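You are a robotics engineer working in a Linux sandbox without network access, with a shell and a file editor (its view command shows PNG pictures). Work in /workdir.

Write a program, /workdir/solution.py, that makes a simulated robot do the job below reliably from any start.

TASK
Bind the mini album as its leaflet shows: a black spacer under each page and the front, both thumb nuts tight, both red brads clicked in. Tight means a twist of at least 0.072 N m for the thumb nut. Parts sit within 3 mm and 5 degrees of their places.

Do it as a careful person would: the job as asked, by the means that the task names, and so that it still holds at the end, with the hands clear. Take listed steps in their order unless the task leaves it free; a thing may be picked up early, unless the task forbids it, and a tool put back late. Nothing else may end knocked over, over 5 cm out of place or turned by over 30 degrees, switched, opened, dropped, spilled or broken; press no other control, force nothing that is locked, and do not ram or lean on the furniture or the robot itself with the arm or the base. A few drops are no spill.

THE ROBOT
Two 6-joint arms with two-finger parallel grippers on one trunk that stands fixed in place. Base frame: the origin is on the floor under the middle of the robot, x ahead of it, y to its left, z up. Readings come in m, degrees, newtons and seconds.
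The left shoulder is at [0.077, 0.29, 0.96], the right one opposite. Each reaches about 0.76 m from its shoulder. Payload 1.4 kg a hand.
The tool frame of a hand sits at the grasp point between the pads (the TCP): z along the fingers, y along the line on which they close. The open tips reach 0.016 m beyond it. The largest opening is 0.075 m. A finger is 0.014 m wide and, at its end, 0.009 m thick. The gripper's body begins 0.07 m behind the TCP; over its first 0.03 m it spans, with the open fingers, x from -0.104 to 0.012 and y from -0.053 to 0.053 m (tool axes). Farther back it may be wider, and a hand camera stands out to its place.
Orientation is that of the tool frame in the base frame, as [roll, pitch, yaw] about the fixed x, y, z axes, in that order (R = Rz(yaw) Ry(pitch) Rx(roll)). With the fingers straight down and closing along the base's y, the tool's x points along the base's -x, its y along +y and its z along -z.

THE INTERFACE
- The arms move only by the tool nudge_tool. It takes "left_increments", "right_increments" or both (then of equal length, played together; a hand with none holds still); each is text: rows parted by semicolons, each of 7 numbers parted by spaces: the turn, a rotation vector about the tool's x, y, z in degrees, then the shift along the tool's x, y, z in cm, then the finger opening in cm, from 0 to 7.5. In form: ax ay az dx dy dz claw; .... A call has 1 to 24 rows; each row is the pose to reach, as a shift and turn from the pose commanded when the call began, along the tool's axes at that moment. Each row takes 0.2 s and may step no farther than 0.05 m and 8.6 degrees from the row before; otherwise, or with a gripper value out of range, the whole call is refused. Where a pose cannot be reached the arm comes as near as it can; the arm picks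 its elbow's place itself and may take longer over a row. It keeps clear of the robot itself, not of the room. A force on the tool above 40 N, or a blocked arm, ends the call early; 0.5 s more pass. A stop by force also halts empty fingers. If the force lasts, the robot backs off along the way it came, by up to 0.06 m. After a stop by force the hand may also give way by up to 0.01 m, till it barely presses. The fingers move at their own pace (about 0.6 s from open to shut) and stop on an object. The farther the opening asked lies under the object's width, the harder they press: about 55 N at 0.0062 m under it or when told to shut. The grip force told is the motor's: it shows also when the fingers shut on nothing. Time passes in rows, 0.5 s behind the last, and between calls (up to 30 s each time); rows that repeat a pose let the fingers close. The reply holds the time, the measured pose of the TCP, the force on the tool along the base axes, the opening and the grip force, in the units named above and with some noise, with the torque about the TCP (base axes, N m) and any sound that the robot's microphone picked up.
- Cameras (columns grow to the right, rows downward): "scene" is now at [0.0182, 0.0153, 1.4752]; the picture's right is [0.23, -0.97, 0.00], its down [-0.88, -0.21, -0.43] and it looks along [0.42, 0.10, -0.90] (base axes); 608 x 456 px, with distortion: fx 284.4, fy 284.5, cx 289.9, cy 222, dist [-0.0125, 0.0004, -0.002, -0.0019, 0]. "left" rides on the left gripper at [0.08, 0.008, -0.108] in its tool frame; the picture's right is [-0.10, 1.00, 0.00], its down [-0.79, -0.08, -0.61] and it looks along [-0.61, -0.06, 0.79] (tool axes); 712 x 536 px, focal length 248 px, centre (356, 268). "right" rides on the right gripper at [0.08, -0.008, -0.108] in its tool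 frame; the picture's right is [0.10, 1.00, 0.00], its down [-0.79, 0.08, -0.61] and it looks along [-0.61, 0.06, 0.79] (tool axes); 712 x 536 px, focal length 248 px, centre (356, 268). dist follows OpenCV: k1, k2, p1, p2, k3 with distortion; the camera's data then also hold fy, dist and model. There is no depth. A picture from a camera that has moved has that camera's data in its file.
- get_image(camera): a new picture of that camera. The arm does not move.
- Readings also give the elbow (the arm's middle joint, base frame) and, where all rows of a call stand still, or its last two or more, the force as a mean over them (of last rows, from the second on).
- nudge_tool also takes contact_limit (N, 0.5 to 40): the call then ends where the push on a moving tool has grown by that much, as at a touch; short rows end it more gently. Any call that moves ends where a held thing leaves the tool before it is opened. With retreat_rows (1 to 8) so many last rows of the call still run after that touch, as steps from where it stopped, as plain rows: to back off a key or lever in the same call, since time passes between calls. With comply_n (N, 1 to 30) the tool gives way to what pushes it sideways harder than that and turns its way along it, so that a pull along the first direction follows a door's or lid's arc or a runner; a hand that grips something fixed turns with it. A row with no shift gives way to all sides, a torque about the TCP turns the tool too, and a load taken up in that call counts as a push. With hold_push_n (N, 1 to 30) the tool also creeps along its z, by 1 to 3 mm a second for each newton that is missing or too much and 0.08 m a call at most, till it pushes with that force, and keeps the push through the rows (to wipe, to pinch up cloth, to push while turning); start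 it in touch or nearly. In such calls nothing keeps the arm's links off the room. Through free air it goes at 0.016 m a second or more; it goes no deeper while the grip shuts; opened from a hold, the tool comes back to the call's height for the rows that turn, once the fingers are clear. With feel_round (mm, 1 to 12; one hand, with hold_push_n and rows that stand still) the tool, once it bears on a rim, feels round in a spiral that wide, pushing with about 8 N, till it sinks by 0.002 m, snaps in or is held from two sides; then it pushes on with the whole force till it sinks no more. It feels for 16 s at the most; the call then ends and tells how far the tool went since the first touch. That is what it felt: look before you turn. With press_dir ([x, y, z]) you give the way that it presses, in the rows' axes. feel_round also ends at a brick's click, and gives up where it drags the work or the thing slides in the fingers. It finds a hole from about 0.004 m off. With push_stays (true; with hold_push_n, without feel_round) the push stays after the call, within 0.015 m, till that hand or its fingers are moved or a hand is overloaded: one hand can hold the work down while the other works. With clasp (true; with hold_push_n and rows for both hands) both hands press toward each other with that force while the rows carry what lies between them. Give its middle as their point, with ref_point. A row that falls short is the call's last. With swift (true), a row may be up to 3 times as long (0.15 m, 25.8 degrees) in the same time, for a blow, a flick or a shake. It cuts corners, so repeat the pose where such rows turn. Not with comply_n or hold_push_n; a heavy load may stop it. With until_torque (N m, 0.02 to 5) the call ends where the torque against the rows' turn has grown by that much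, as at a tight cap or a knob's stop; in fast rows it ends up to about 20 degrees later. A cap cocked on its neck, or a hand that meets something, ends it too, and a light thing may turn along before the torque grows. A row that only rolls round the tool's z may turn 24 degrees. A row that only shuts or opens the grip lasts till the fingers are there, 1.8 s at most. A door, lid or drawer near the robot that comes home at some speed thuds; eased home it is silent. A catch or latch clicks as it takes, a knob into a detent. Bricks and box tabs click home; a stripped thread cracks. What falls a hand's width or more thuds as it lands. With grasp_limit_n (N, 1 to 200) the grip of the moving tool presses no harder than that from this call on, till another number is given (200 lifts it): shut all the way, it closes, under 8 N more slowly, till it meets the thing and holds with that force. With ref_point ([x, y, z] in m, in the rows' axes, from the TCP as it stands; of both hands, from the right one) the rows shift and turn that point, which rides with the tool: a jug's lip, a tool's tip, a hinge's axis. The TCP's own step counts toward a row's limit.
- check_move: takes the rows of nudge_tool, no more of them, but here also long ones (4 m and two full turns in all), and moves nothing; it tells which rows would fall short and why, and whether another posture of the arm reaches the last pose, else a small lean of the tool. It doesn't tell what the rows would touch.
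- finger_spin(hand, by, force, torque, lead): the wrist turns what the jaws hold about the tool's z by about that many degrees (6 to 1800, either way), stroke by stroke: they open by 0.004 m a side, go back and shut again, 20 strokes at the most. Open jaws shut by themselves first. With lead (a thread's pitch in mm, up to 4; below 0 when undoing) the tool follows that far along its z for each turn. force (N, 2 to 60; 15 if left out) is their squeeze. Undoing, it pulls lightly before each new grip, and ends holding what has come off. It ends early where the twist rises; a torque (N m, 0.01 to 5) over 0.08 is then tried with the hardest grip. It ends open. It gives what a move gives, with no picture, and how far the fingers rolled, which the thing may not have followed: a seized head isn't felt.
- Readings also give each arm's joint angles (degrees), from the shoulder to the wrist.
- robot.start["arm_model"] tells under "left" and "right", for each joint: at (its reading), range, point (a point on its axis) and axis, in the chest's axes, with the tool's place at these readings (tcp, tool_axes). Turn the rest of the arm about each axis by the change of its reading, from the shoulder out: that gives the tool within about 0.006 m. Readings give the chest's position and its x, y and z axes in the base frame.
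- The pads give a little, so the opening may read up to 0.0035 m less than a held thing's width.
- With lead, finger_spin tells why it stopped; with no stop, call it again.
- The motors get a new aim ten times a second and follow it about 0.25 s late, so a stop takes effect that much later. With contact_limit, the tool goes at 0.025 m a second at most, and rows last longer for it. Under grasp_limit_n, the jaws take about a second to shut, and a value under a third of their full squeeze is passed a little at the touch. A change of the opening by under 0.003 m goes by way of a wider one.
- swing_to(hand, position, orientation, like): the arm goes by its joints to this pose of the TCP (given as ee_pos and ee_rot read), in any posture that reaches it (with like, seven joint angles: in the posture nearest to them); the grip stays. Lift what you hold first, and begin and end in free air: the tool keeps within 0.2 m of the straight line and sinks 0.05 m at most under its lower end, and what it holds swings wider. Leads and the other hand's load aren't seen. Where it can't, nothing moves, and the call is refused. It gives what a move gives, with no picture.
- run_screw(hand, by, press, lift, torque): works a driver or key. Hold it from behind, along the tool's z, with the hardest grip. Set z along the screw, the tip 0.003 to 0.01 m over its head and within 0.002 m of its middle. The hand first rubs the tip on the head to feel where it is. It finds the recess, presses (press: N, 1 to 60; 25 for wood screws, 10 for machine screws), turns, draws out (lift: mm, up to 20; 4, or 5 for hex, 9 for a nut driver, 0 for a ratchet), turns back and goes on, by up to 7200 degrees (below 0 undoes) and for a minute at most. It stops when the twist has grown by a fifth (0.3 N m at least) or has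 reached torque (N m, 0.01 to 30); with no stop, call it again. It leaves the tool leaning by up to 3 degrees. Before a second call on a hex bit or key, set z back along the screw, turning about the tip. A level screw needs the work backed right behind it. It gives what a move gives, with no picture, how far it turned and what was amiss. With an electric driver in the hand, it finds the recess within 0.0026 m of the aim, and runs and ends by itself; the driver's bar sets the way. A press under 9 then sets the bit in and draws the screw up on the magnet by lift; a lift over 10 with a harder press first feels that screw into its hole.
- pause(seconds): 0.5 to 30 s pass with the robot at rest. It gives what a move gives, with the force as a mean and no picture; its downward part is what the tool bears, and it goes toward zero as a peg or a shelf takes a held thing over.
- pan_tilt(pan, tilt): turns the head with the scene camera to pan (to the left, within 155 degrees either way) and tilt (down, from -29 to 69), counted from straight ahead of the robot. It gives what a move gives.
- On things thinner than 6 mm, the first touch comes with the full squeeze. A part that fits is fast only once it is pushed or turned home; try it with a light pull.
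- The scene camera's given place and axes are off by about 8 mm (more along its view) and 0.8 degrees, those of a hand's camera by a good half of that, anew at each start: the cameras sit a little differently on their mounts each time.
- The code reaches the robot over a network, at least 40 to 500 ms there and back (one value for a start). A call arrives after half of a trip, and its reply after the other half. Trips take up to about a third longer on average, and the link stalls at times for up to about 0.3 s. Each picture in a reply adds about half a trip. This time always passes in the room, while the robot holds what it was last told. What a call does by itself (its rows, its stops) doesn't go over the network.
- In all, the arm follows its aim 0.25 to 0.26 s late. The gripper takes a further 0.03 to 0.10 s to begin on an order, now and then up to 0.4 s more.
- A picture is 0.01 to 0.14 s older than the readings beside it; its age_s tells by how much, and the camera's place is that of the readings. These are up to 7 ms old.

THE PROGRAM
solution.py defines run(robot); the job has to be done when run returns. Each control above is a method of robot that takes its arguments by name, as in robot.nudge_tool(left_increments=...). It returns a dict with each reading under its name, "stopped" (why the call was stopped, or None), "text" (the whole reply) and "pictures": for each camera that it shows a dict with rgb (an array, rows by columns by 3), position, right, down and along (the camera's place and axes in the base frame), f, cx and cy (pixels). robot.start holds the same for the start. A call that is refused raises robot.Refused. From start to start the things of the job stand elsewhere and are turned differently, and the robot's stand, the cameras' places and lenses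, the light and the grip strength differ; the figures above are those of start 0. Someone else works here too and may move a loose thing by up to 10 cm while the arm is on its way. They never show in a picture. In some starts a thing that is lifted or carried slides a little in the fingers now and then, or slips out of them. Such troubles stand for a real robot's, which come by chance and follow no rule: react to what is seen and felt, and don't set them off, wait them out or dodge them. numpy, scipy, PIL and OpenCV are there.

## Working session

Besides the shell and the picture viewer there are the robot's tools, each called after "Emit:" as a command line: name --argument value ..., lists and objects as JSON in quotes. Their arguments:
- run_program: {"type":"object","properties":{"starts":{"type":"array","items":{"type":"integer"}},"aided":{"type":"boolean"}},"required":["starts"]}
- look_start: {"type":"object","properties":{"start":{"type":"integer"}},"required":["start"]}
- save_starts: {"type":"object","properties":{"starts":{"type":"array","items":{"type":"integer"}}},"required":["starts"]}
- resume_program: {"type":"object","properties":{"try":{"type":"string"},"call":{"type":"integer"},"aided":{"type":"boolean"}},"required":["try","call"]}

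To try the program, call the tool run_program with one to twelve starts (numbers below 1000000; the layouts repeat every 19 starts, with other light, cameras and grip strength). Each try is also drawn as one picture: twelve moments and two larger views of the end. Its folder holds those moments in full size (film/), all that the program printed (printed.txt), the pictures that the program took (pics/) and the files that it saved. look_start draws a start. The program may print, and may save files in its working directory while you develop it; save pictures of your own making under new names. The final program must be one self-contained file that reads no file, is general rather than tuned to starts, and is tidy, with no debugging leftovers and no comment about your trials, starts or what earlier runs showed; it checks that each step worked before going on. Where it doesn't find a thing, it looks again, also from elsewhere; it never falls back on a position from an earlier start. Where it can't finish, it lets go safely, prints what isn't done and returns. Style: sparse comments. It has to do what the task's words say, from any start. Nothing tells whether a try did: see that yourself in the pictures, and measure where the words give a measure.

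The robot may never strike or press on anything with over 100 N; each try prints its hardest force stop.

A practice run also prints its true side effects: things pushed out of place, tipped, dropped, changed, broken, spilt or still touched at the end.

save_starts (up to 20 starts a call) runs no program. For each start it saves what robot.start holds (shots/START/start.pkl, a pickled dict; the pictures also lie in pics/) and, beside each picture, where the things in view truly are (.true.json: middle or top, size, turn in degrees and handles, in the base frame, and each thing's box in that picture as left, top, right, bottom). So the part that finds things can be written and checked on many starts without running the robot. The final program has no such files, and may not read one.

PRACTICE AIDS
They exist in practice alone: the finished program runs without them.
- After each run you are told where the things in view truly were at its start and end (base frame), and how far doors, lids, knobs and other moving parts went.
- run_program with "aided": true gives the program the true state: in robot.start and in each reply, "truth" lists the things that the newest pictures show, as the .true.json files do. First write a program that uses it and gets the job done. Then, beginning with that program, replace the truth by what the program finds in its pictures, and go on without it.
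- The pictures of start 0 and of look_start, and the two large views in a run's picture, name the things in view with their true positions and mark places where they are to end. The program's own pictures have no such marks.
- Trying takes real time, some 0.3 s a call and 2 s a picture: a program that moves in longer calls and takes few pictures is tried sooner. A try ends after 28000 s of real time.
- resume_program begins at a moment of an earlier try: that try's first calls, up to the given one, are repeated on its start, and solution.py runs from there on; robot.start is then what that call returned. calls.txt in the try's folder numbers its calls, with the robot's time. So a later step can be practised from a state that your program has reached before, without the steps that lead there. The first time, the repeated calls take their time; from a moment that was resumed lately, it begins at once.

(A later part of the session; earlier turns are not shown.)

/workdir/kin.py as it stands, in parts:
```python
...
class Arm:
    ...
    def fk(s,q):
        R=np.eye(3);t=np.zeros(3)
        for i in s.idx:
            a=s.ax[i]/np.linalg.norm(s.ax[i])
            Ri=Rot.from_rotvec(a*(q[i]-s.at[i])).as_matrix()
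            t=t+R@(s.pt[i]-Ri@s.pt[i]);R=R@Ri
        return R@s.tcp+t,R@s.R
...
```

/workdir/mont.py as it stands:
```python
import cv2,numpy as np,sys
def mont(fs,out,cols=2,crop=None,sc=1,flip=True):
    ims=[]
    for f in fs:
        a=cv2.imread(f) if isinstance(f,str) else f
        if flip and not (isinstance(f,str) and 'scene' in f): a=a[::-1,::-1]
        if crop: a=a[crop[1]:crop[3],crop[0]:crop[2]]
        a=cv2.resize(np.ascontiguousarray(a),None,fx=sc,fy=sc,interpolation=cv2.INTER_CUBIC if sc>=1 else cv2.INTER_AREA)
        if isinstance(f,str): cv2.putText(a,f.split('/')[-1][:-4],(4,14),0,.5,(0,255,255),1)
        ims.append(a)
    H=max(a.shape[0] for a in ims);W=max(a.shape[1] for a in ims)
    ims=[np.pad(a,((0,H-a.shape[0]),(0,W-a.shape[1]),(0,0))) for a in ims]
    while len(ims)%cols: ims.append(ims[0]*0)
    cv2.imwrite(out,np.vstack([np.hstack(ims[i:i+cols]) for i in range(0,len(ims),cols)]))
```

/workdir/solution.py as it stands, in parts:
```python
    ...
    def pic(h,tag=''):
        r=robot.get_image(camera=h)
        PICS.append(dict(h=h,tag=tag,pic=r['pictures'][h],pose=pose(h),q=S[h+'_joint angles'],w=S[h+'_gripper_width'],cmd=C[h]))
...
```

```bash
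mkdir -p /workdir/src; cd /workdir; cat > src/a_geom.py <<'EOF'
"""Binds the mini album: spacers, pages and front onto the posts, then the thumb nuts and the brads."""
from collections import namedtuple

import cv2
import numpy as np
from scipy.ndimage import map_coordinates, uniform_filter1d
from scipy.optimize import least_squares
from scipy.spatial.transform import Rotation

MM = 1e-3
DEG = np.pi / 180
norm = np.linalg.norm
inv = np.linalg.inv


class Trouble(Exception):
    """A step did not work out."""


# ---------------------------------------------------------------- poses (4 x 4)

def pose(p=(0, 0, 0), turn=(0, 0, 0)):
    T = np.eye(4)
    T[:3, :3] = cv2.Rodrigues(np.asarray(turn, float))[0]
    T[:3, 3] = p
    return T


def level(p, yaw):
    return pose(p, (0, 0, yaw))


def apply(T, points):
    return np.asarray(points, float) @ T[:3, :3].T + T[:3, 3]


def turn_of(T):
    return Rotation.from_matrix(T[:3, :3]).as_rotvec()


def twist(T):
    return np.r_[T[:3, 3], turn_of(T)]


def yaw_of(T):
    return np.arctan2(T[1, 0], T[0, 0])


def lean_of(T):
    return np.arccos(np.clip(T[2, 2], -1, 1))


def wrap(angle):
    return (angle + np.pi) % (2 * np.pi) - np.pi


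def moved(T, shift):
    T = T.copy()
    T[:3, 3] += shift
    return T


def hand_pose(p, heading, tilt=0.0):
    """Fingers down and leaning toward the heading, with the camera behind them."""
    return level(p, heading) @ pose(turn=(0, np.pi - tilt, 0))


def spread(xy, z, lean, yaw):
    return np.array([xy * MM, xy * MM, z * MM, lean * DEG, lean * DEG, yaw * DEG])
EOF
cat > src/b_vision.py <<'EOF'


# ---------------------------------------------------------------- the parts (mm; z = 0 is the top face)

COLOURS = dict(
    table=(1, 1, 1), blue=(.57, .91, 1.15), green=(.22, .48, .4), red=(1.33, .3, .26), cream=(1.6, 1.48, 1.25),
    black=(.24, .23, .26), label=(1.5, 1.5, 1.42), kraft=(1.25, .98, .62), walnut=(.88, .66, .51),
    pine=(1.15, .9, .64), brass=(.9, .65, .2), photo=(1.05, 1.13, 1.05), hole=(.15, .14, .13))

# A convex solid or flat mark. Its outline is sought where `colour` ends (side 1) or where `around` ends (side -1).
Shape = namedtuple('Shape', 'points colour side around weight')


def shape(points, colour, side=1, around=None, weight=1.0):
    return Shape(np.asarray(points, float) * MM, colour, side, around, weight)


def box(x0, x1, y0, y1, z0, z1, bevel=0.0):
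    flat = [(x, y) for x in (x0, x1) for y in (y0 + bevel, y1 - bevel)]
    flat += [(x, y) for x in (x0 + bevel, x1 - bevel) for y in (y0, y1)] if bevel else []
    return [(x, y, z) for x, y in flat for z in {z0, z1}]


def lathe(x, y, profile):
    angles = np.arange(24) * np.pi / 12
    return [(x + r * np.cos(a), y + r * np.sin(a), z) for r, z in profile for a in angles]


HALF_LENGTH, HALF_WIDTH, HOLE_X, HOLE_Y = 62.5, 29.0, 40.0, 21.0
BRAD_X, BRAD_Y = 50.0, -12.0
CARD, STRIP, COVER, PANEL = 2.0, 4.0, 3.0, 4.0
POST, HOLDER_DEPTH = 39.0, 15.0


def holes(x, y, radius, around):
    return [shape(lathe(s * x, y, [(radius, 0)]), 'hole', -1, around, 2.0) for s in (-1, 1)]


def panel(colour):
    return shape(box(-34, 34, -25, 9, 0, PANEL), 'photo', -1, colour, 0.5)


def page_model(colour):
    card = shape(box(-HALF_LENGTH, HALF_LENGTH, -HALF_WIDTH, HALF_WIDTH, -CARD, 0), colour)
    return [card, *holes(HOLE_X, HOLE_Y, 2.8, colour), panel(colour)]


def front_model():
    return [shape(box(-HALF_LENGTH, HALF_LENGTH, -HALF_WIDTH, HALF_WIDTH, -COVER, 0), 'black'),
            shape(box(-HALF_LENGTH, HALF_LENGTH, 11.5, HALF_WIDTH, 0, 0), 'green'),
            shape(box(-36, 36, -22, 6, 0, 0, 2), 'label'),
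            *holes(HOLE_X, HOLE_Y, 2.8, 'green'), *holes(BRAD_X, BRAD_Y, 2.1, 'black')]


def spacer_model():
    return [shape(box(-HALF_LENGTH, HALF_LENGTH, -8, 8, -STRIP, 0), 'black'), *holes(HOLE_X, 0, 2.8, 'black')]


def posts(foot):
    profile = [(2.2, foot), (2.2, POST - 2), (1.2, POST)]
    return [shape(lathe(s * HOLE_X, HOLE_Y, profile), 'brass', weight=2.0) for s in (-1, 1)]


def back_model():
    return [shape(box(-78, 78, -43, 43, -HOLDER_DEPTH + 1, -4, 1), 'walnut'),
            shape(box(-HALF_LENGTH, HALF_LENGTH, -HALF_WIDTH, HALF_WIDTH, 0, 0), 'kraft'), panel('kraft')]


# ---------------------------------------------------------------- pictures

def tone(rgb):
    """Brightness and two hues, scaled so that a distance of 1 is a usual scatter of one material."""
    g = np.log(np.asarray(rgb, np.float32) + .15)
    hue = g[..., ::2] - g[..., 1:2]
    hue /= np.sqrt(1 + (hue ** 2).sum(-1, keepdims=True) / .36)
    return np.concatenate([g.mean(-1, keepdims=True) / .3, hue / .11], -1)


TONES = {name: tone(rgb) for name, rgb in COLOURS.items()}


def fill_hull(mask, pixels, grow=0):
    hull = cv2.convexHull(np.round(np.clip(pixels, -2000, 2000) * 8).astype(np.int32))
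    cv2.fillConvexPoly(mask, hull, 1, shift=3)
    if grow:
        cv2.polylines(mask, [hull], True, 1, 2 * grow, shift=3)


class View:
    """A picture with its camera's pose, in colours relative to the grey of the table."""

    def __init__(self, picture, camera):
        self.raw = np.asarray(picture['rgb'], np.float32)
        self.camera = camera
        self.f = np.array([picture['f'], picture.get('fy', picture['f'])])
        self.centre = np.array([picture['cx'], picture['cy']], float)
        self.dist = picture.get('dist')
        self.hidden = np.zeros(self.raw.shape[:2], np.uint8)
        self.rgb = self.raw / 120

    def pixels(self, points):
        """Pixels of points given in the camera's frame."""
        q = points[..., :2] / np.maximum(points[..., 2:], 1e-3)
        if self.dist is not None:
            k1, k2, p1, p2, k3 = self.dist
            x, y = np.moveaxis(np.clip(q, -2.5, 2.5), -1, 0)
            r = x * x + y * y
            k = 1 + r * (k1 + r * (k2 + r * k3))
            q = np.stack([x * k + 2 * p1 * x * y + p2 * (r + 2 * x * x),
                          y * k + 2 * p2 * x * y + p1 * (r + 2 * y * y)], -1)
        return q * self.f + self.centre

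    def project(self, points):
        return self.pixels(apply(inv(self.camera), points))

    def sample(self, pixels):
        """Colours at a grid of pixels, and whether they can be seen."""
        u = np.asarray(pixels, np.float32)
        rgb = cv2.remap(self.rgb, u, None, cv2.INTER_CUBIC, borderMode=cv2.BORDER_REPLICATE)
        return np.maximum(rgb, 0), cv2.remap(self.hidden, u, None, cv2.INTER_NEAREST, borderValue=1) == 0

    def hide(self, shapes, T, grow=2):
        for s in shapes:
            fill_hull(self.hidden, self.project(apply(T, s.points)), grow)

    def plan(self, centre, radius, step):
        """The level plane through centre as seen from above: colours, visibility and points."""
        ticks = np.arange(-int(radius / step), int(radius / step) + 1) * step
        x, y = np.meshgrid(ticks, ticks)
        points = np.dstack([x, y, 0 * x]) + centre
        return (*self.sample(self.project(points)), points)

    def balance(self, centre, radius):
        self.rgb = self.raw / 120
        rgb, seen, _ = self.plan(centre, radius, radius / 50)
        rgb = rgb[seen]
        t = tone(rgb)
        grey = (abs(t[:, 1:]).max(1) < 2.2) & (rgb.mean(1) > .45)
        if grey.sum() > 100:
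            rgb, t = rgb[grey], t[grey] * (1.5, 2.5, 2.5)
            seeds = t[::max(len(t) // 150, 1)]
            near = ((t[None] - seeds[:, None]) ** 2).sum(-1) < 1
            self.rgb = self.rgb / np.median(rgb[near[near.sum(1).argmax()]], axis=0)
        return self


# ---------------------------------------------------------------- finding and measuring

Fit = namedtuple('Fit', 'T info score seen')


def outline(view, shapes, T):
    """Points on the visible outlines (in the model's frame), with their outward normals in the picture."""
    covered = view.hidden.copy()
    found = []
    for s in reversed(shapes):
        u = view.pixels(apply(T, s.points))
        a = cv2.convexHull(u.astype(np.float32), returnPoints=False).ravel()
        if s.side and len(a) > 2:
            b = np.roll(a, -1)
            length = norm(u[b] - u[a], axis=1) + 1e-9
            ends = np.r_[0, np.cumsum(length)]
            at = np.linspace(0, ends[-1], int(np.clip(ends[-1] / 2.5, 14, 400)), endpoint=False)
            k = np.searchsorted(ends, at, 'right') - 1
            part = ((at - ends[k]) / length[k])[:, None]
            points = s.points[a[k]] * (1 - part) + s.points[b[k]] * part
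            along = ((u[b] - u[a]) / length[:, None])[k]
            normals = along[:, ::-1] * (1, -1)
            normals *= np.sign((normals * (u[a[k]] - u.mean(0))).sum(1))[:, None] * s.side
            v = view.pixels(apply(T, points)).astype(np.float32)
            free = cv2.remap(covered, v[None], None, cv2.INTER_NEAREST, borderValue=1)[0] == 0
            found.append((s, points[free], normals[free]))
        fill_hull(covered, u, 1)
    return found


def trace(view, s, pixels, normals, reach):
    """How far along each normal the shape's edge lies, and how sure that is."""
    steps = np.arange(-reach - 2, reach + 2.1, .5)
    rgb, seen = view.sample(pixels[:, None] + steps[:, None] * normals[:, None])
    rgb = uniform_filter1d(rgb, 3, axis=0, mode='nearest') if len(rgb) > 30 else rgb
    slope = norm(rgb[:, 5:-3] - rgb[:, 3:-5], axis=-1)
    inside, outside = tone(rgb[:, :-8]), tone(rgb[:, 8:])
    own = TONES[s.colour if s.side > 0 else s.around]
    own = (own + np.median(inside[:, :len(steps) // 2 - 4].reshape(-1, 3), axis=0)) / 2
    like = [1 / (1 + (((t - own) * (.7, 1, 1)) ** 2).sum(-1) / 3) for t in (inside, outside)]
    strength = np.minimum(slope / (rgb[:, 4:-4].mean(-1) + .2), .35) + .1 * slope
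    score = strength * like[0] * np.clip(1 + 2 * (like[0] - like[1]), .1, 1.5)
    score *= np.exp(-(steps[4:-4] / reach) ** 2) * seen[:, :-8] * seen[:, 8:]
    peak = (slope[:, 1:-1] >= slope[:, :-2]) & (slope[:, 1:-1] >= slope[:, 2:])
    score = score[:, 1:-1] * peak
    row, k = np.arange(len(rgb)), score.argmax(1)
    a, b, c = slope[row, k], slope[row, k + 1], slope[row, k + 2]
    offset = steps[k + 5] + .25 * (a - c) / np.minimum(a - 2 * b + c, -1e-6)
    return offset, np.clip((score[row, k] - .03) / .15, 0, 1)


def fit(view, shapes, start, sigma, reaches=(5, 4, 3, 2, 1.5)):
    """Moves a model from `start` (give or take sigma, along its own axes) onto the edges in the picture."""
    base = inv(view.camera) @ start
    x = np.zeros(6)
    info, score, seen = np.zeros((6, 6)), 0.0, 0
    for reach in reaches:
        T = base @ pose(x[:3], x[3:])
        rows = []
        for s, points, normals in outline(view, shapes, T):
            if len(points) > 2:
                u = view.pixels(apply(T, points))
                offset, sure = trace(view, s, u, normals, reach)
                rows.append(np.c_[points, normals, offset, sure, np.full(len(u), s.weight)])
        if not rows:
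            break
        points, normals, offset, sure, weight = np.split(np.vstack(rows), [3, 5, 6, 7], axis=1)
        offset, sure, weight = offset.ravel(), sure.ravel(), weight.ravel()
        u = view.pixels(apply(T, points))
        J = np.stack([((view.pixels(apply(T @ pose(d[:3], d[3:]), points)) - u) * normals).sum(1)
                      for d in np.eye(6) * 1e-5], 1) / 1e-5
        step = np.zeros(6)
        for width in (1.5 * reach, reach, max(.7 * reach, 1.3), max(.5 * reach, 1.3)):
            miss = offset - J @ step
            w = sure * weight * np.maximum(1 - (miss / width) ** 2, 0) ** 2
            info = J.T @ (J * w[:, None])
            step = np.linalg.solve(info + np.diag(sigma ** -2.0), J.T @ (w * offset) - x / sigma ** 2)
        x = twist(pose(x[:3], x[3:]) @ pose(step[:3], step[3:]))
        score, seen = np.average((sure > .3) & (abs(miss) < 1), weights=weight), len(u)
    return Fit(start @ pose(x[:3], x[3:]), info, score, seen)


def search(view, shapes, centre, radius, yaws, count=1, step=2 * MM, apart=20 * MM):
    """Level poses near centre at which the model's top view matches the picture, best first."""
    size = max(norm(s.points[:, :2], axis=1).max() for s in shapes) + 6 * MM
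    rgb, seen, points = view.plan(centre, radius + size, step)
    tones = tone(rgb)
    names = sorted({s.colour for s in shapes})
    likeness = [np.where(seen, 1 / (1 + ((tones - TONES[n]) ** 2).sum(-1) / 4) - .4, 0).astype(np.float32)
                for n in names]
    n = int(size / step)
    best, best_yaw = np.full(seen.shape, -9.0), np.zeros(seen.shape)
    for yaw in yaws:
        label = np.full((2 * n + 1, 2 * n + 1), -1)
        for s in shapes:
            mask = np.zeros(label.shape, np.uint8)
            fill_hull(mask, apply(level((0, 0, 0), yaw), s.points)[:, :2] / step + n)
            label[mask > 0] = names.index(s.colour)
        body = (label >= 0).astype(np.uint8)
        rim = cv2.dilate(body, np.ones((5, 5), np.uint8)) - body
        total = 0
        for k, like in enumerate(likeness):
            kernel = (label == k) / body.sum() - (.4 * rim / rim.sum() if names[k] == shapes[0].colour else 0)
            total = total + cv2.filter2D(like, -1, kernel.astype(np.float32), borderType=cv2.BORDER_CONSTANT)
        best_yaw[total > best] = yaw
        best = np.maximum(best, total)
    best[norm(points - centre, axis=-1) > radius] = -9
    found = []
    for _ in range(count):
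        k = np.unravel_index(best.argmax(), best.shape)
        found.append((best[k], level(points[k], best_yaw[k])))
        best[norm(points - points[k], axis=-1) < apart] = -9
    return found
EOF
cat > lib.py <<'EOF'
import glob,pickle,json
src=''.join(open(f).read() for f in sorted(glob.glob('/workdir/src/[a-y]_*.py')))
exec(compile(src,'sol','exec'))
np.set_printoptions(suppress=True,linewidth=200,precision=2)
from mont import mont
def cam_of(pic):
    T=np.eye(4);T[:3,:3]=Rotation.from_matrix(np.array([pic['right'],pic['down'],pic['along']]).T).as_matrix();T[:3,3]=pic['position'];return T
def draw(view,items,sc=3,pad=15):
    im=cv2.resize(np.clip(view.rgb[...,::-1]*125,0,255).astype('u1'),None,fx=sc,fy=sc,interpolation=cv2.INTER_CUBIC);U=[]
    hid=cv2.resize(view.hidden,None,fx=sc,fy=sc,interpolation=cv2.INTER_NEAREST)
    cv2.drawContours(im,cv2.findContours(hid,cv2.RETR_LIST,cv2.CHAIN_APPROX_NONE)[0],-1,(255,0,255),1)
    for shapes,T in items:
        C=inv(view.camera)@T
        for s,p,n in outline(view,shapes,C):
            if len(p)<3: continue
            u=view.pixels(apply(C,p));o,w=trace(view,s,u,n,2);U.append(u)
            for a,b,c in zip(u,o,w): cv2.circle(im,tuple(np.round(((a+.5)*sc-.5)*4).astype(int)),3,(0,255,0) if c>.3 and abs(b)<1 else (0,0,255),-1,cv2.LINE_AA,2)
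    if not U: return im[::sc,::sc]
    U=np.vstack(U);a=np.maximum(U.min(0)-pad,0).astype(int)*sc;b=(U.max(0)+pad).astype(int)*sc
    return im[a[1]:b[1],a[0]:b[0]]
EOF
cat > an7.py <<'EOF'
from lib import *
import time
A=level((.377,-.026,.760),-45*DEG)
ims=[];OUT=[]
for s in (0,3):
  LOG,PICS,M=pickle.load(open(f'runs/003_start{s}/log.pkl','rb'))
  for i,p in enumerate(PICS):
    if p['tag']=='grip':continue
    t=time.time()
    v=View(p['pic'],cam_of(p['pic']))
    if i%23==0:
        mx=np.max([q['pic']['rgb'].mean(2) for q in PICS if q['h']==p['h'] and q['w']>.07],0); hid=cv2.dilate((mx<88).astype('u1'),np.ones((3,3)))
    v.hidden=hid.copy(); v.balance(A[:3,3],.15)
    sc,T=search(v,back_model(),A[:3,3],.04,np.arange(-57,-32,3)*DEG)[0]
    m=back_model()+posts(0)
    f=fit(v,m,T,spread(6,8,5,4),(12,10,8,6,4,3,2,1.5))
    f=fit(v,m,f.T,spread(6,8,5,4))
    print(s,p['h'],p['tag'],round(sc,2),round(f.score,2),f.seen,twist(inv(A)@f.T)/spread(1,1,1,1),round(time.time()-t,2))
    OUT.append((s,p['h'],p['tag'],p['pose'],p['q'],inv(v.camera)@f.T,f.info,v.camera,M))
    if s==0 and i in (1,3,6,9,24,26): ims.append(draw(v,[(m,f.T)]))
mont(ims,'v/a.png',3)
pickle.dump(OUT,open('cal.pkl','wb'))
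EOF
python3 an7.py
```

```text
0 right view 0.38 0.99 505 [ 2.24 -4.07  4.87  0.41  0.35  1.18] 1.0
0 right view 0.35 0.8 602 [ 2.07 -2.98  6.14 -0.61  0.17  1.14] 0.46
0 right view 0.32 0.96 479 [ 0.27 -3.27  5.83  0.01  0.29  1.03] 0.45
0 right view 0.39 0.96 586 [-0.36 -4.08  4.93 -0.46  0.14  0.99] 0.48
0 right view 0.39 0.96 466 [ 0.34 -5.26  5.08 -0.62  1.09  1.03] 0.45
0 right view 0.38 0.91 682 [-3.24 -4.06  5.43 -0.63  0.48  0.94] 0.51
0 right view 0.37 0.91 707 [ 3.5  -4.96  3.3  -0.28 -0.28  0.63] 0.49
0 right view 0.37 0.96 500 [ 3.23 -5.07  7.93 -0.91  0.66  0.98] 0.51
0 right view 0.37 0.98 598 [ 1.93 -0.75  5.51 -0.07  0.18  1.26] 0.52
0 right view 0.38 0.88 627 [ 1.47  1.02  6.61  0.39 -0.41  1.19] 0.52
0 right view 0.4 0.94 618 [ 4.79  0.    6.78 -0.42 -0.76  0.82] 0.51
0 right view 0.34 0.93 550 [ 1.94 -3.18  6.02 -0.78  0.57  1.43] 0.45
0 right hyst 0.39 0.95 619 [-2.62 -4.08  4.46 -0.41  0.18  1.21] 0.47
0 right hyst 0.39 0.93 593 [-0.38 -4.36  3.82 -0.26  0.05  0.95] 0.49
0 right hyst 0.38 0.95 607 [-0.21 -3.95  4.33 -0.34  0.17  0.96] 0.5
0 right hyst 0.4 0.94 607 [-2.48 -4.25  3.85 -0.33  0.12  1.21] 0.47
0 right hyst 0.4 0.94 605 [-2.06 -4.44  3.53 -0.38  0.16  1.19] 0.44
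0 right hyst 0.38 0.95 622 [-2.28 -3.61  4.48 -0.37  0.2   1.18] 0.45
0 left view 0.44 0.96 444 [ 16.73 -18.41  -0.3    1.03  -3.91   0.11] 0.8
0 left view 0.41 0.95 500 [ 13.88 -19.51  -0.74   0.55  -4.1    0.12] 0.41
0 left view 0.38 0.98 460 [ 15.86 -18.34   1.57   1.04  -3.6    0.01] 0.4
0 left view 0.41 0.94 611 [ 17.46 -10.51   1.64   1.54  -3.87   0.36] 0.46
0 left view 0.42 0.95 504 [ 15.74 -10.2   -1.8    1.48  -3.27   0.46] 0.45
0 left view 0.35 0.8 851 [ 17.57 -16.36   5.48  -0.13  -3.41   0.37] 0.55
0 left view 0.31 0.67 519 [ 26.15 -17.2    9.73   2.08   1.5    1.09] 0.47
0 left view 0.33 0.95 456 [ 28.73 -16.2    8.2   -0.02  -7.3    0.22] 0.46
0 left view 0.36 0.91 471 [ 12.43 -20.36   3.82   0.96  -4.35   0.27] 0.44
0 left view 0.36 0.95 492 [ 10.05 -17.44   6.59   1.23  -4.3    0.18] 0.45
0 left view 0.38 0.96 561 [ 11.76 -13.4    4.78   0.41  -4.37   0.29] 0.45
0 left view 0.34 0.96 499 [ 14.91 -19.59   3.83   0.69  -4.05   0.46] 0.42
0 left hyst 0.36 0.95 523 [ 14.74 -20.43   2.25   0.39  -4.26   0.16] 0.48
0 left hyst 0.39 0.96 539 [ 14.51 -17.69   1.06   0.52  -4.     0.48] 0.45
0 left hyst 0.38 0.97 528 [ 15.16 -20.29   1.29   0.43  -4.17   0.27] 0.43
0 left hyst 0.37 0.95 534 [ 14.94 -17.82   2.31   0.61  -4.27   0.49] 0.48
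0 left hyst 0.39 0.96 541 [ 15.14 -18.23   1.51   0.71  -4.17   0.52] 0.48
0 left hyst 0.36 0.97 533 [ 14.63 -18.19   2.43   0.7   -4.19   0.5 ] 0.5
3 right view 0.35 0.97 509 [-0.7  -9.76 -1.38 -1.7   1.95  3.43] 0.82
3 right view 0.32 0.8 589 [ 0.48 -7.16 -0.44 -2.36  1.6   3.32] 0.43
3 right view 0.28 0.92 471 [-2.75 -4.22  0.48 -3.2   2.83  3.49] 0.39
3 right view 0.33 0.87 565 [-1.38 -2.68 -0.82 -2.4   2.83  3.25] 0.42
3 right view 0.34 0.87 448 [-0.88 -0.53  2.66 -3.13  3.42  3.06] 0.39
3 right view 0.32 0.85 672 [-0.13 -5.17 -1.83 -3.9   2.49  3.1 ] 0.44
3 right view 0.28 0.88 706 [ 3.57 -6.72 -6.12 -1.92  0.31  3.24] 0.45
3 right view 0.33 0.96 495 [ 0.12 -9.62  3.99 -2.44  2.48  2.85] 0.41
3 right view 0.34 0.96 595 [ 3.27 -7.92 -2.44 -1.68  1.44  3.46] 0.43
3 right view 0.39 0.92 620 [ 6.12 -5.82 -3.   -1.72  0.16  3.42] 0.42
3 right view 0.36 0.89 609 [ 4.92 -5.06 -1.04 -1.23  0.14  2.98] 0.43
3 right view 0.31 0.92 535 [-0.17 -6.52 -2.27 -2.68  1.79  3.52] 0.42
3 right hyst 0.32 0.87 599 [-3.22 -1.69 -1.44 -2.17  2.52  3.64] 0.43
3 right hyst 0.32 0.87 558 [-0.96 -2.05 -1.6  -2.39  2.67  3.52] 0.42
3 right hyst 0.3 0.93 567 [-0.29 -1.34 -2.15 -2.09  2.13  3.29] 0.42
3 right hyst 0.32 0.93 573 [-2.98 -1.93 -2.08 -2.09  2.08  3.56] 0.42
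3 right hyst 0.33 0.87 560 [-2.62 -2.68 -1.74 -2.52  2.79  3.79] 0.42
3 right hyst 0.31 0.88 590 [-2.66 -1.31 -1.85 -2.19  2.35  3.57] 0.42
3 left view 0.42 0.99 483 [-6.15  1.01  1.96 -0.03  1.8   2.46] 0.7
3 left view 0.38 0.94 563 [-5.67  0.38  1.88 -0.    1.76  2.54] 0.41
3 left view 0.4 0.94 470 [-3.28  1.66 -0.58  2.61  0.92  2.21] 0.39
3 left view 0.4 0.95 545 [-0.26  5.4  -2.09  2.06  1.38  2.51] 0.41
3 left view 0.41 0.96 478 [-1.87  2.65 -0.35  0.01  2.52  2.58] 0.39
3 left view 0.38 0.9 696 [1.64 4.64 0.64 2.25 0.13 2.03] 0.52
3 left view 0.38 0.9 647 [-5.12  0.13 -2.02 -1.2   1.37  2.88] 0.52
3 left view 0.41 0.91 496 [-5.12  2.32  1.86  0.54  1.36  2.5 ] 0.48
3 left view 0.37 0.97 566 [-8.15  1.63 -0.94 -1.17  0.81  2.54] 0.45
3 left view 0.38 0.91 579 [-8.47  5.11 -1.59 -2.29  1.38  2.63] 0.47
3 left view 0.38 0.93 617 [-12.01   6.39  -3.01  -0.78   2.49   2.56] 0.44
3 left view 0.36 0.88 494 [-6.48  0.76  0.22 -0.22  1.52  2.42] 0.4
3 left hyst 0.38 0.92 601 [-5.39 -0.99  1.46 -0.46  1.71  2.54] 0.5
3 left hyst 0.38 0.91 596 [-5.95  1.45  0.63 -0.52  1.76  2.88] 0.48
3 left hyst 0.38 0.92 596 [-5.9  -1.34  0.9  -0.32  1.95  2.58] 0.49
3 left hyst 0.38 0.91 601 [-5.55  1.3   1.44 -0.47  1.74  2.83] 0.44
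3 left hyst 0.38 0.9 599 [-6.    1.42  0.86 -0.55  1.81  2.78] 0.52
3 left hyst 0.38 0.93 597 [-5.32  0.96  1.27 -0.42  1.74  2.71] 0.45
```

View /workdir/v/a.png

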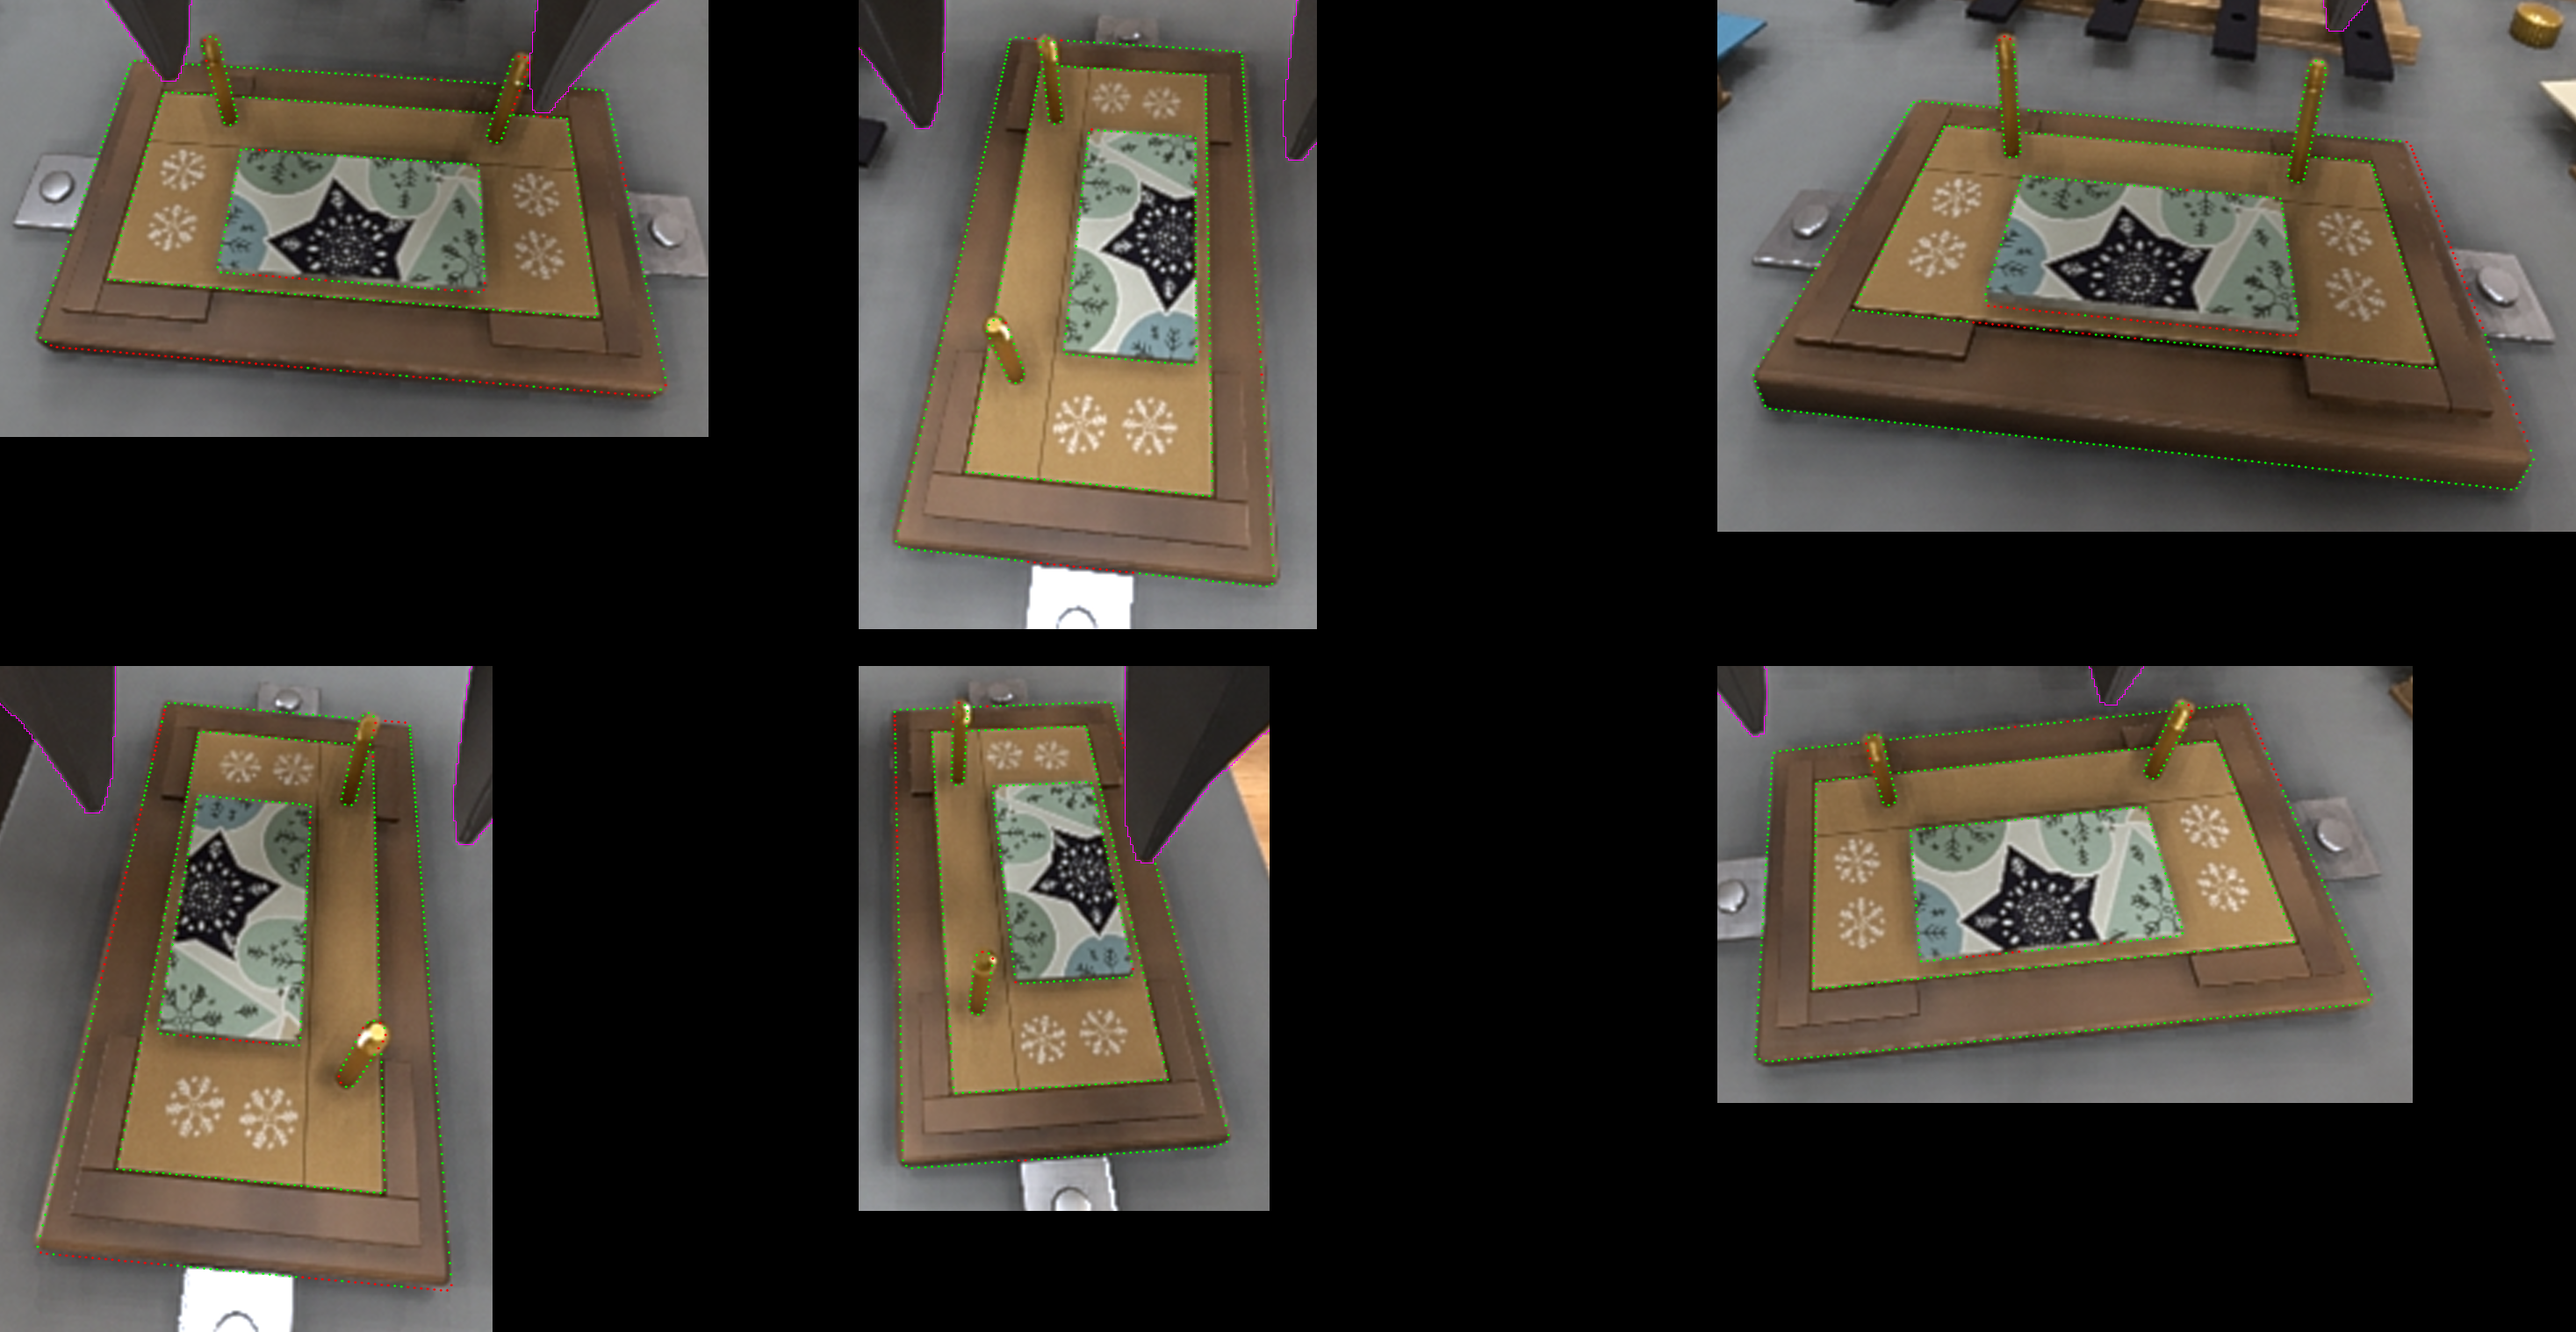

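```bash
cd /workdir
cat > dims.py <<'EOF'
from lib import *
from scipy.sparse import lil_matrix
def sdist(u,e):
    h=cv2.convexHull(u.astype('f4'),returnPoints=False).ravel();a=u[h];t=np.roll(a,-1,0)-a
    k=norm(t,axis=1)>1e-6;a=a[k];t=t[k]
    n=t[:,::-1]*(1,-1)/norm(t,axis=1)[:,None];n*=np.sign(((a-u.mean(0))*n).sum(1))[:,None]
    return (e@n.T-(a*n).sum(1)).max(1)
def refine(build,P,items,its=3):
    # items: [view,T]
    keys=list(P);x=np.array([P[k] for k in keys],float);x0=x.copy()
    for it in range(its):
        m=build(**dict(zip(keys,x)));H=np.eye(len(x))*.3;g=.3*(x0-x);rs=[]
        ms=[build(**dict(zip(keys,x+.05*d))) for d in np.eye(len(x))]
        for I in items:
            v,T=I[:2];f=fit(v,m,T,spread(6,8,5,4) if len(I)<3 else I[2],(3,2,1.5));I[1]=f.T;C=inv(v.camera)@f.T
            E=[]
            for s,p,n in outline(v,m,C):
                if len(p)<3:continue
                u=v.pixels(apply(C,p));o,w=trace(v,s,u,n,2);E.append(([i for i,a in enumerate(m) if a is s][0],u+o[:,None]*n,w*s.weight))
            res=lambda mm,CC:np.concatenate([sdist(v.pixels(apply(CC,mm[i].points)),e) for i,e,w in E])
            r=res(m,C);w=np.concatenate([e[2] for e in E])*np.maximum(1-(r/2)**2,0)**2
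            Jp=np.stack([res(m,C@pose(d[:3],d[3:]))-r for d in np.eye(6)*1e-5],1)/1e-5
            Jx=np.stack([res(a,C)-r for a in ms],1)/.05
            A=Jp.T@(Jp*w[:,None])+np.diag((spread(6,8,5,4) if len(I)<3 else I[2])**-2.);B=Jp.T@(Jx*w[:,None])
            H+=Jx.T@(Jx*w[:,None])-B.T@inv(A)@B;g+=-Jx.T@(w*r)+B.T@inv(A)@(Jp.T@(w*r));rs.append(np.sqrt(np.average(r*r,weights=w)))
        x+=np.linalg.solve(H,g)
        print(round(np.mean(rs),3),{k:round(float(a),2) for k,a in zip(keys,x)})
    return dict(zip(keys,x))
EOF
cat > an8.py <<'EOF'
from dims import *
OUT=pickle.load(open('cal.pkl','rb'));items=[];k=0
for s in (0,3):
  LOG,PICS,M=pickle.load(open(f'runs/003_start{s}/log.pkl','rb'))
  for i,p in enumerate(PICS):
    if p['tag']=='grip':continue
    o=OUT[k];k+=1
    if i%23==0:
        mx=np.max([q['pic']['rgb'].mean(2) for q in PICS if q['h']==p['h'] and q['w']>.07],0); hid=cv2.dilate((mx<88).astype('u1'),np.ones((3,3)))
    if p['tag']!='view' or (s,i)==(0,29):continue
    v=View(p['pic'],o[7]);v.hidden=hid.copy();T=o[7]@o[5];v.balance(T[:3,3],.15);v.raw=None
    items.append([v,T])
def build(hx,hy,h0,h1,bv,bx,by,px,py0,py1,pz,qx,qy,r,top,rt,ch):
    hold=box(-hx,hx,-hy,hy,h0+bv,h1-bv,bv)+box(-hx+bv,hx-bv,-hy+bv,hy-bv,h0,h1)
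    return [shape(hold,'walnut'),shape(box(-bx,bx,-by,by,0,0),'kraft'),shape(box(-px,px,py0,py1,0,pz),'photo',-1,'kraft',.5)]+[shape(lathe(s*qx,qy,[(r,0),(r,top-ch),(rt,top)]),'brass',weight=2) for s in(-1,1)]
P=dict(hx=78,hy=43,h0=-15,h1=-3,bv=1.5,by=29,px=34,py0=-25,py1=9,pz=4,qx=40,qy=21,r=2.2,top=39,rt=1.2,ch=2)
P=refine(lambda **k:build(bx=62.5,**k),P,items,4)
ims=[]
for j in (5,6,10,17,28,29,30,33):
    v,T=items[j]
    for sx in (-1,1):
        u=v.project(apply(T,[sx*.04,.021,.034])).astype(int);ims.append(np.clip(v.rgb[u[1]-18:u[1]+18,u[0]-12:u[0]+12,::-1]*125,0,255).astype('u1'))
mont(ims,'v/a.png',8,sc=7)
EOF
python3 an8.py
```

```text
0.403 {'hx': 77.54, 'hy': 42.97, 'h0': -15.08, 'h1': -2.87, 'bv': 1.04, 'by': 28.94, 'px': 33.91, 'py0': -24.82, 'py1': 8.85, 'pz': 4.06, 'qx': 40.01, 'qy': 20.77, 'r': 2.31, 'top': 39.27, 'rt': 1.17, 'ch': 2.36}
0.365 {'hx': 77.34, 'hy': 43.02, 'h0': -15.24, 'h1': -2.95, 'bv': 0.71, 'by': 28.91, 'px': 33.88, 'py0': -24.71, 'py1': 8.81, 'pz': 4.07, 'qx': 40.04, 'qy': 20.66, 'r': 2.35, 'top': 39.51, 'rt': 1.14, 'ch': 2.48}
0.341 {'hx': 77.32, 'hy': 43.18, 'h0': -15.22, 'h1': -3.17, 'bv': 0.55, 'by': 28.92, 'px': 33.87, 'py0': -24.69, 'py1': 8.8, 'pz': 4.11, 'qx': 40.05, 'qy': 20.64, 'r': 2.36, 'top': 39.74, 'rt': 1.1, 'ch': 2.36}
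0.32 {'hx': 77.36, 'hy': 43.34, 'h0': -15.06, 'h1': -3.3, 'bv': 0.56, 'by': 28.93, 'px': 33.86, 'py0': -24.69, 'py1': 8.79, 'pz': 4.15, 'qx': 40.06, 'qy': 20.63, 'r': 2.36, 'top': 39.82, 'rt': 1.1, 'ch': 2.19}
```

View /workdir/v/a.png

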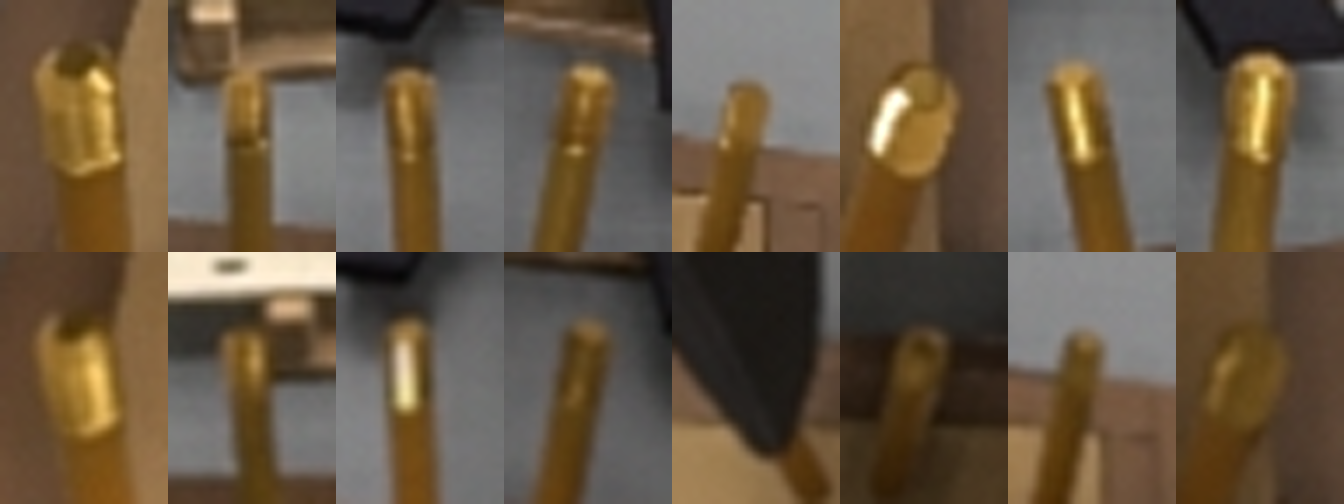

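```bash
cd /workdir; python3 - <<'EOF'
import re
s=open('src/b_vision.py').read()
s=s.replace("62.5, 29.0, 40.0, 21.0","62.5, 29.0, 40.0, 20.6").replace("POST, HOLDER_DEPTH = 39.0, 15.0","POST, HOLDER_DEPTH = 39.8, 14.7")
s=s.replace("[(2.2, foot), (2.2, POST - 2), (1.2, POST)]","[(2.25, foot), (2.5, POST - 1.6), (1.2, POST)]")
s=s.replace("box(-78, 78, -43, 43, -HOLDER_DEPTH + 1, -4, 1)","box(-77.3, 77.3, -43.2, 43.2, -HOLDER_DEPTH, -3.6, .5)").replace("box(-34, 34, -25, 9, 0, PANEL)","box(-33.9, 33.9, -24.7, 8.8, 0, PANEL)")
open('src/b_vision.py','w').write(s)
EOF
python3 an7.py >/dev/null; cat > an9.py <<'EOF'
from lib import *
from kin import Arm
OUT=pickle.load(open('cal.pkl','rb'))
A=level((.377,-.026,.7595),-45*DEG)
def T_of(p,R): T=np.eye(4);T[:3,:3]=R;T[:3,3]=p;return T
for s in (0,3):
  LOG,PICS,M=pickle.load(open(f'runs/003_start{s}/log.pkl','rb'))
  for h in ('right','left'):
    O=[o for o in OUT if o[0]==s and o[1]==h];arm=Arm(M[h])
    L=[l for l in LOG if l['h']==h];dirs=[];last=np.zeros(7);d=np.zeros(7)
    for l in L:
        q=np.array(l['q']);d=np.clip(d+(q-last)/.2,-1,1);last=q
        if l['tag'] in('view','hyst'):dirs.append(d[arm.idx])
    D=[]
    for o,d in zip(O,dirs):
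        tool=T_of(*o[3]);q=np.radians(o[4]);D.append((q,inv(T_of(*arm.fk(q)))@tool,inv(tool)@o[7],o[5],d))
    if (s,h)==(0,'left'):D.pop(6)
    def pred(x,q,e,mount,d):
        q=q.copy();p,R=arm.fk(q);r=np.hypot(p[0]-.06,p[1]-(.3 if h=='left' else -.3))
        q[arm.idx]+=x[:6]+x[12:18]*d
        return pose(x[18:21])@T_of(*arm.fk(q))@e@mount@pose(x[6:9],x[9:12])
    sig=np.r_[[2*DEG]*6,[4*MM]*3,[.5*DEG]*3,[.3*DEG]*6,[1*MM]*3]
    res=lambda x:np.array([twist(inv(A)@pred(x,q,e,m,d)@o)/spread(1,1,1,1) for q,e,m,o,d in D])
    r=least_squares(lambda x:np.r_[(res(x)/[.5,.5,.5,.25,.25,.1]).ravel(),x/sig],np.zeros(21),x_scale=sig,loss='soft_l1')
    x=r.x;print(s,h,'joint',x[:6]/DEG,'mount',x[6:9]/MM,x[9:12]/DEG,'play',x[12:18]/DEG,'base',x[18:]/MM);print('   rms',np.sqrt((res(x)**2).mean(0)),'max',abs(res(x)).max(0))
EOF
python3 an9.py
```

```text
0 right joint [-0.04 -0.17  0.84 -1.79  0.22  1.01] mount [ 1.22 -2.43  4.02] [-0.39  0.07  0.08] play [-0.12 -0.03 -0.02 -0.07 -0.05 -0.05] base [-2.98 -0.43  0.18]
   rms [0.28 0.38 0.74 0.46 0.29 0.09] max [0.69 0.91 1.79 1.31 0.44 0.18]
0 left joint [-1.6   1.31 -0.72  3.74 -0.75 -1.86] mount [ 2.87  0.9  -3.33] [-0.34 -0.19 -0.13] play [-0.16 -0.05 -0.06  0.    0.08 -0.03] base [ 8.24 -0.1   0.23]
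   rms [3.65 0.46 2.92 0.43 1.27 0.13] max [12.09  0.77 11.33  1.17  4.69  0.44]
3 right joint [ 0.03 -0.12  0.35 -3.32  1.84  3.  ] mount [-4.47  0.83  0.11] [-0.62  0.08  0.42] play [-0.13 -0.03 -0.02 -0.03 -0.   -0.02] base [-15.16  -0.17   0.15]
   rms [0.31 0.17 0.71 0.44 0.36 0.11] max [0.65 0.33 2.08 1.2  1.06 0.29]
3 left joint [-0.07  0.25  0.06 -1.96 -0.27 -2.68] mount [ 1.95  2.17 -0.14] [0.25 0.16 0.19] play [-0.11 -0.03  0.   -0.02  0.09  0.05] base [-6.6   0.08 -0.15]
   rms [0.22 0.38 0.6  0.62 0.3  0.17] max [0.53 0.81 1.42 1.61 0.79 0.56]
```

```bash
cd /workdir; cat > an10.py <<'EOF'
from lib import *
OUT=pickle.load(open('cal.pkl','rb'))
LOG,PICS,M=pickle.load(open(f'runs/003_start0/log.pkl','rb'))
O=[o for o in OUT if o[0]==0 and o[1]=='left'];P=[p for p in PICS if p['h']=='left']
ims=[]
for i in range(12):
    o=O[i];p=P[i];R=o[3][1]
    print(i,p['q'],R.T@(p['pic']['position']-o[3][0])*1000,p['pic']['age_s'])
    if i in (5,6,7):
        v=View(p['pic'],o[7]);ims.append(draw(v,[(back_model()+posts(0),o[7]@o[5])],2))
mont(ims,'v/a.png',3)
EOF
python3 an10.py
```

```text
0 [44.5, 53.4, 0.0, 50.0, 76.9, 89.9, 1.6] [  79.14    7.64 -106.86] 0.034
1 [44.6, 54.0, 0.0, 59.0, 66.5, 89.9, 1.6] [  79.05    7.28 -106.81] 0.023
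2 [45.2, 48.6, 0.0, 67.4, 64.3, 90.0, 47.1] [  79.38    7.19 -106.76] 0.051
3 [39.3, 43.1, 0.0, 77.4, 59.8, 90.0, 85.9] [  79.89    7.32 -106.76] 0.026
4 [34.5, 51.9, 0.0, 62.4, 67.3, 75.3, 81.2] [  79.67    7.25 -106.87] 0.037
5 [48.6, 44.4, 0.0, 76.6, 61.8, 114.7, 95.8] [  80.54    7.21 -106.89] 0.047
6 [45.2, 30.2, 0.0, 99.8, 25.2, 90.9, 1.7] [  79.5     8.04 -106.67] 0.027
7 [42.0, 64.5, 0.0, 35.9, 80.8, 89.8, -1.3] [  79.25    7.81 -106.81] 0.047
8 [49.3, 43.6, 0.0, 76.1, 53.2, 91.1, -38.6] [  79.25    7.93 -106.89] 0.042
9 [51.4, 38.2, 0.0, 89.2, 45.6, 91.0, -81.5] [  79.46    8.19 -106.85] 0.04
10 [43.6, 33.8, 0.0, 88.5, 50.8, 70.3, -89.6] [  80.07    8.38 -106.76] 0.028
11 [47.9, 41.5, 0.0, 81.7, 48.9, 90.4, 5.0] [  79.15    7.36 -106.62] 0.041
```

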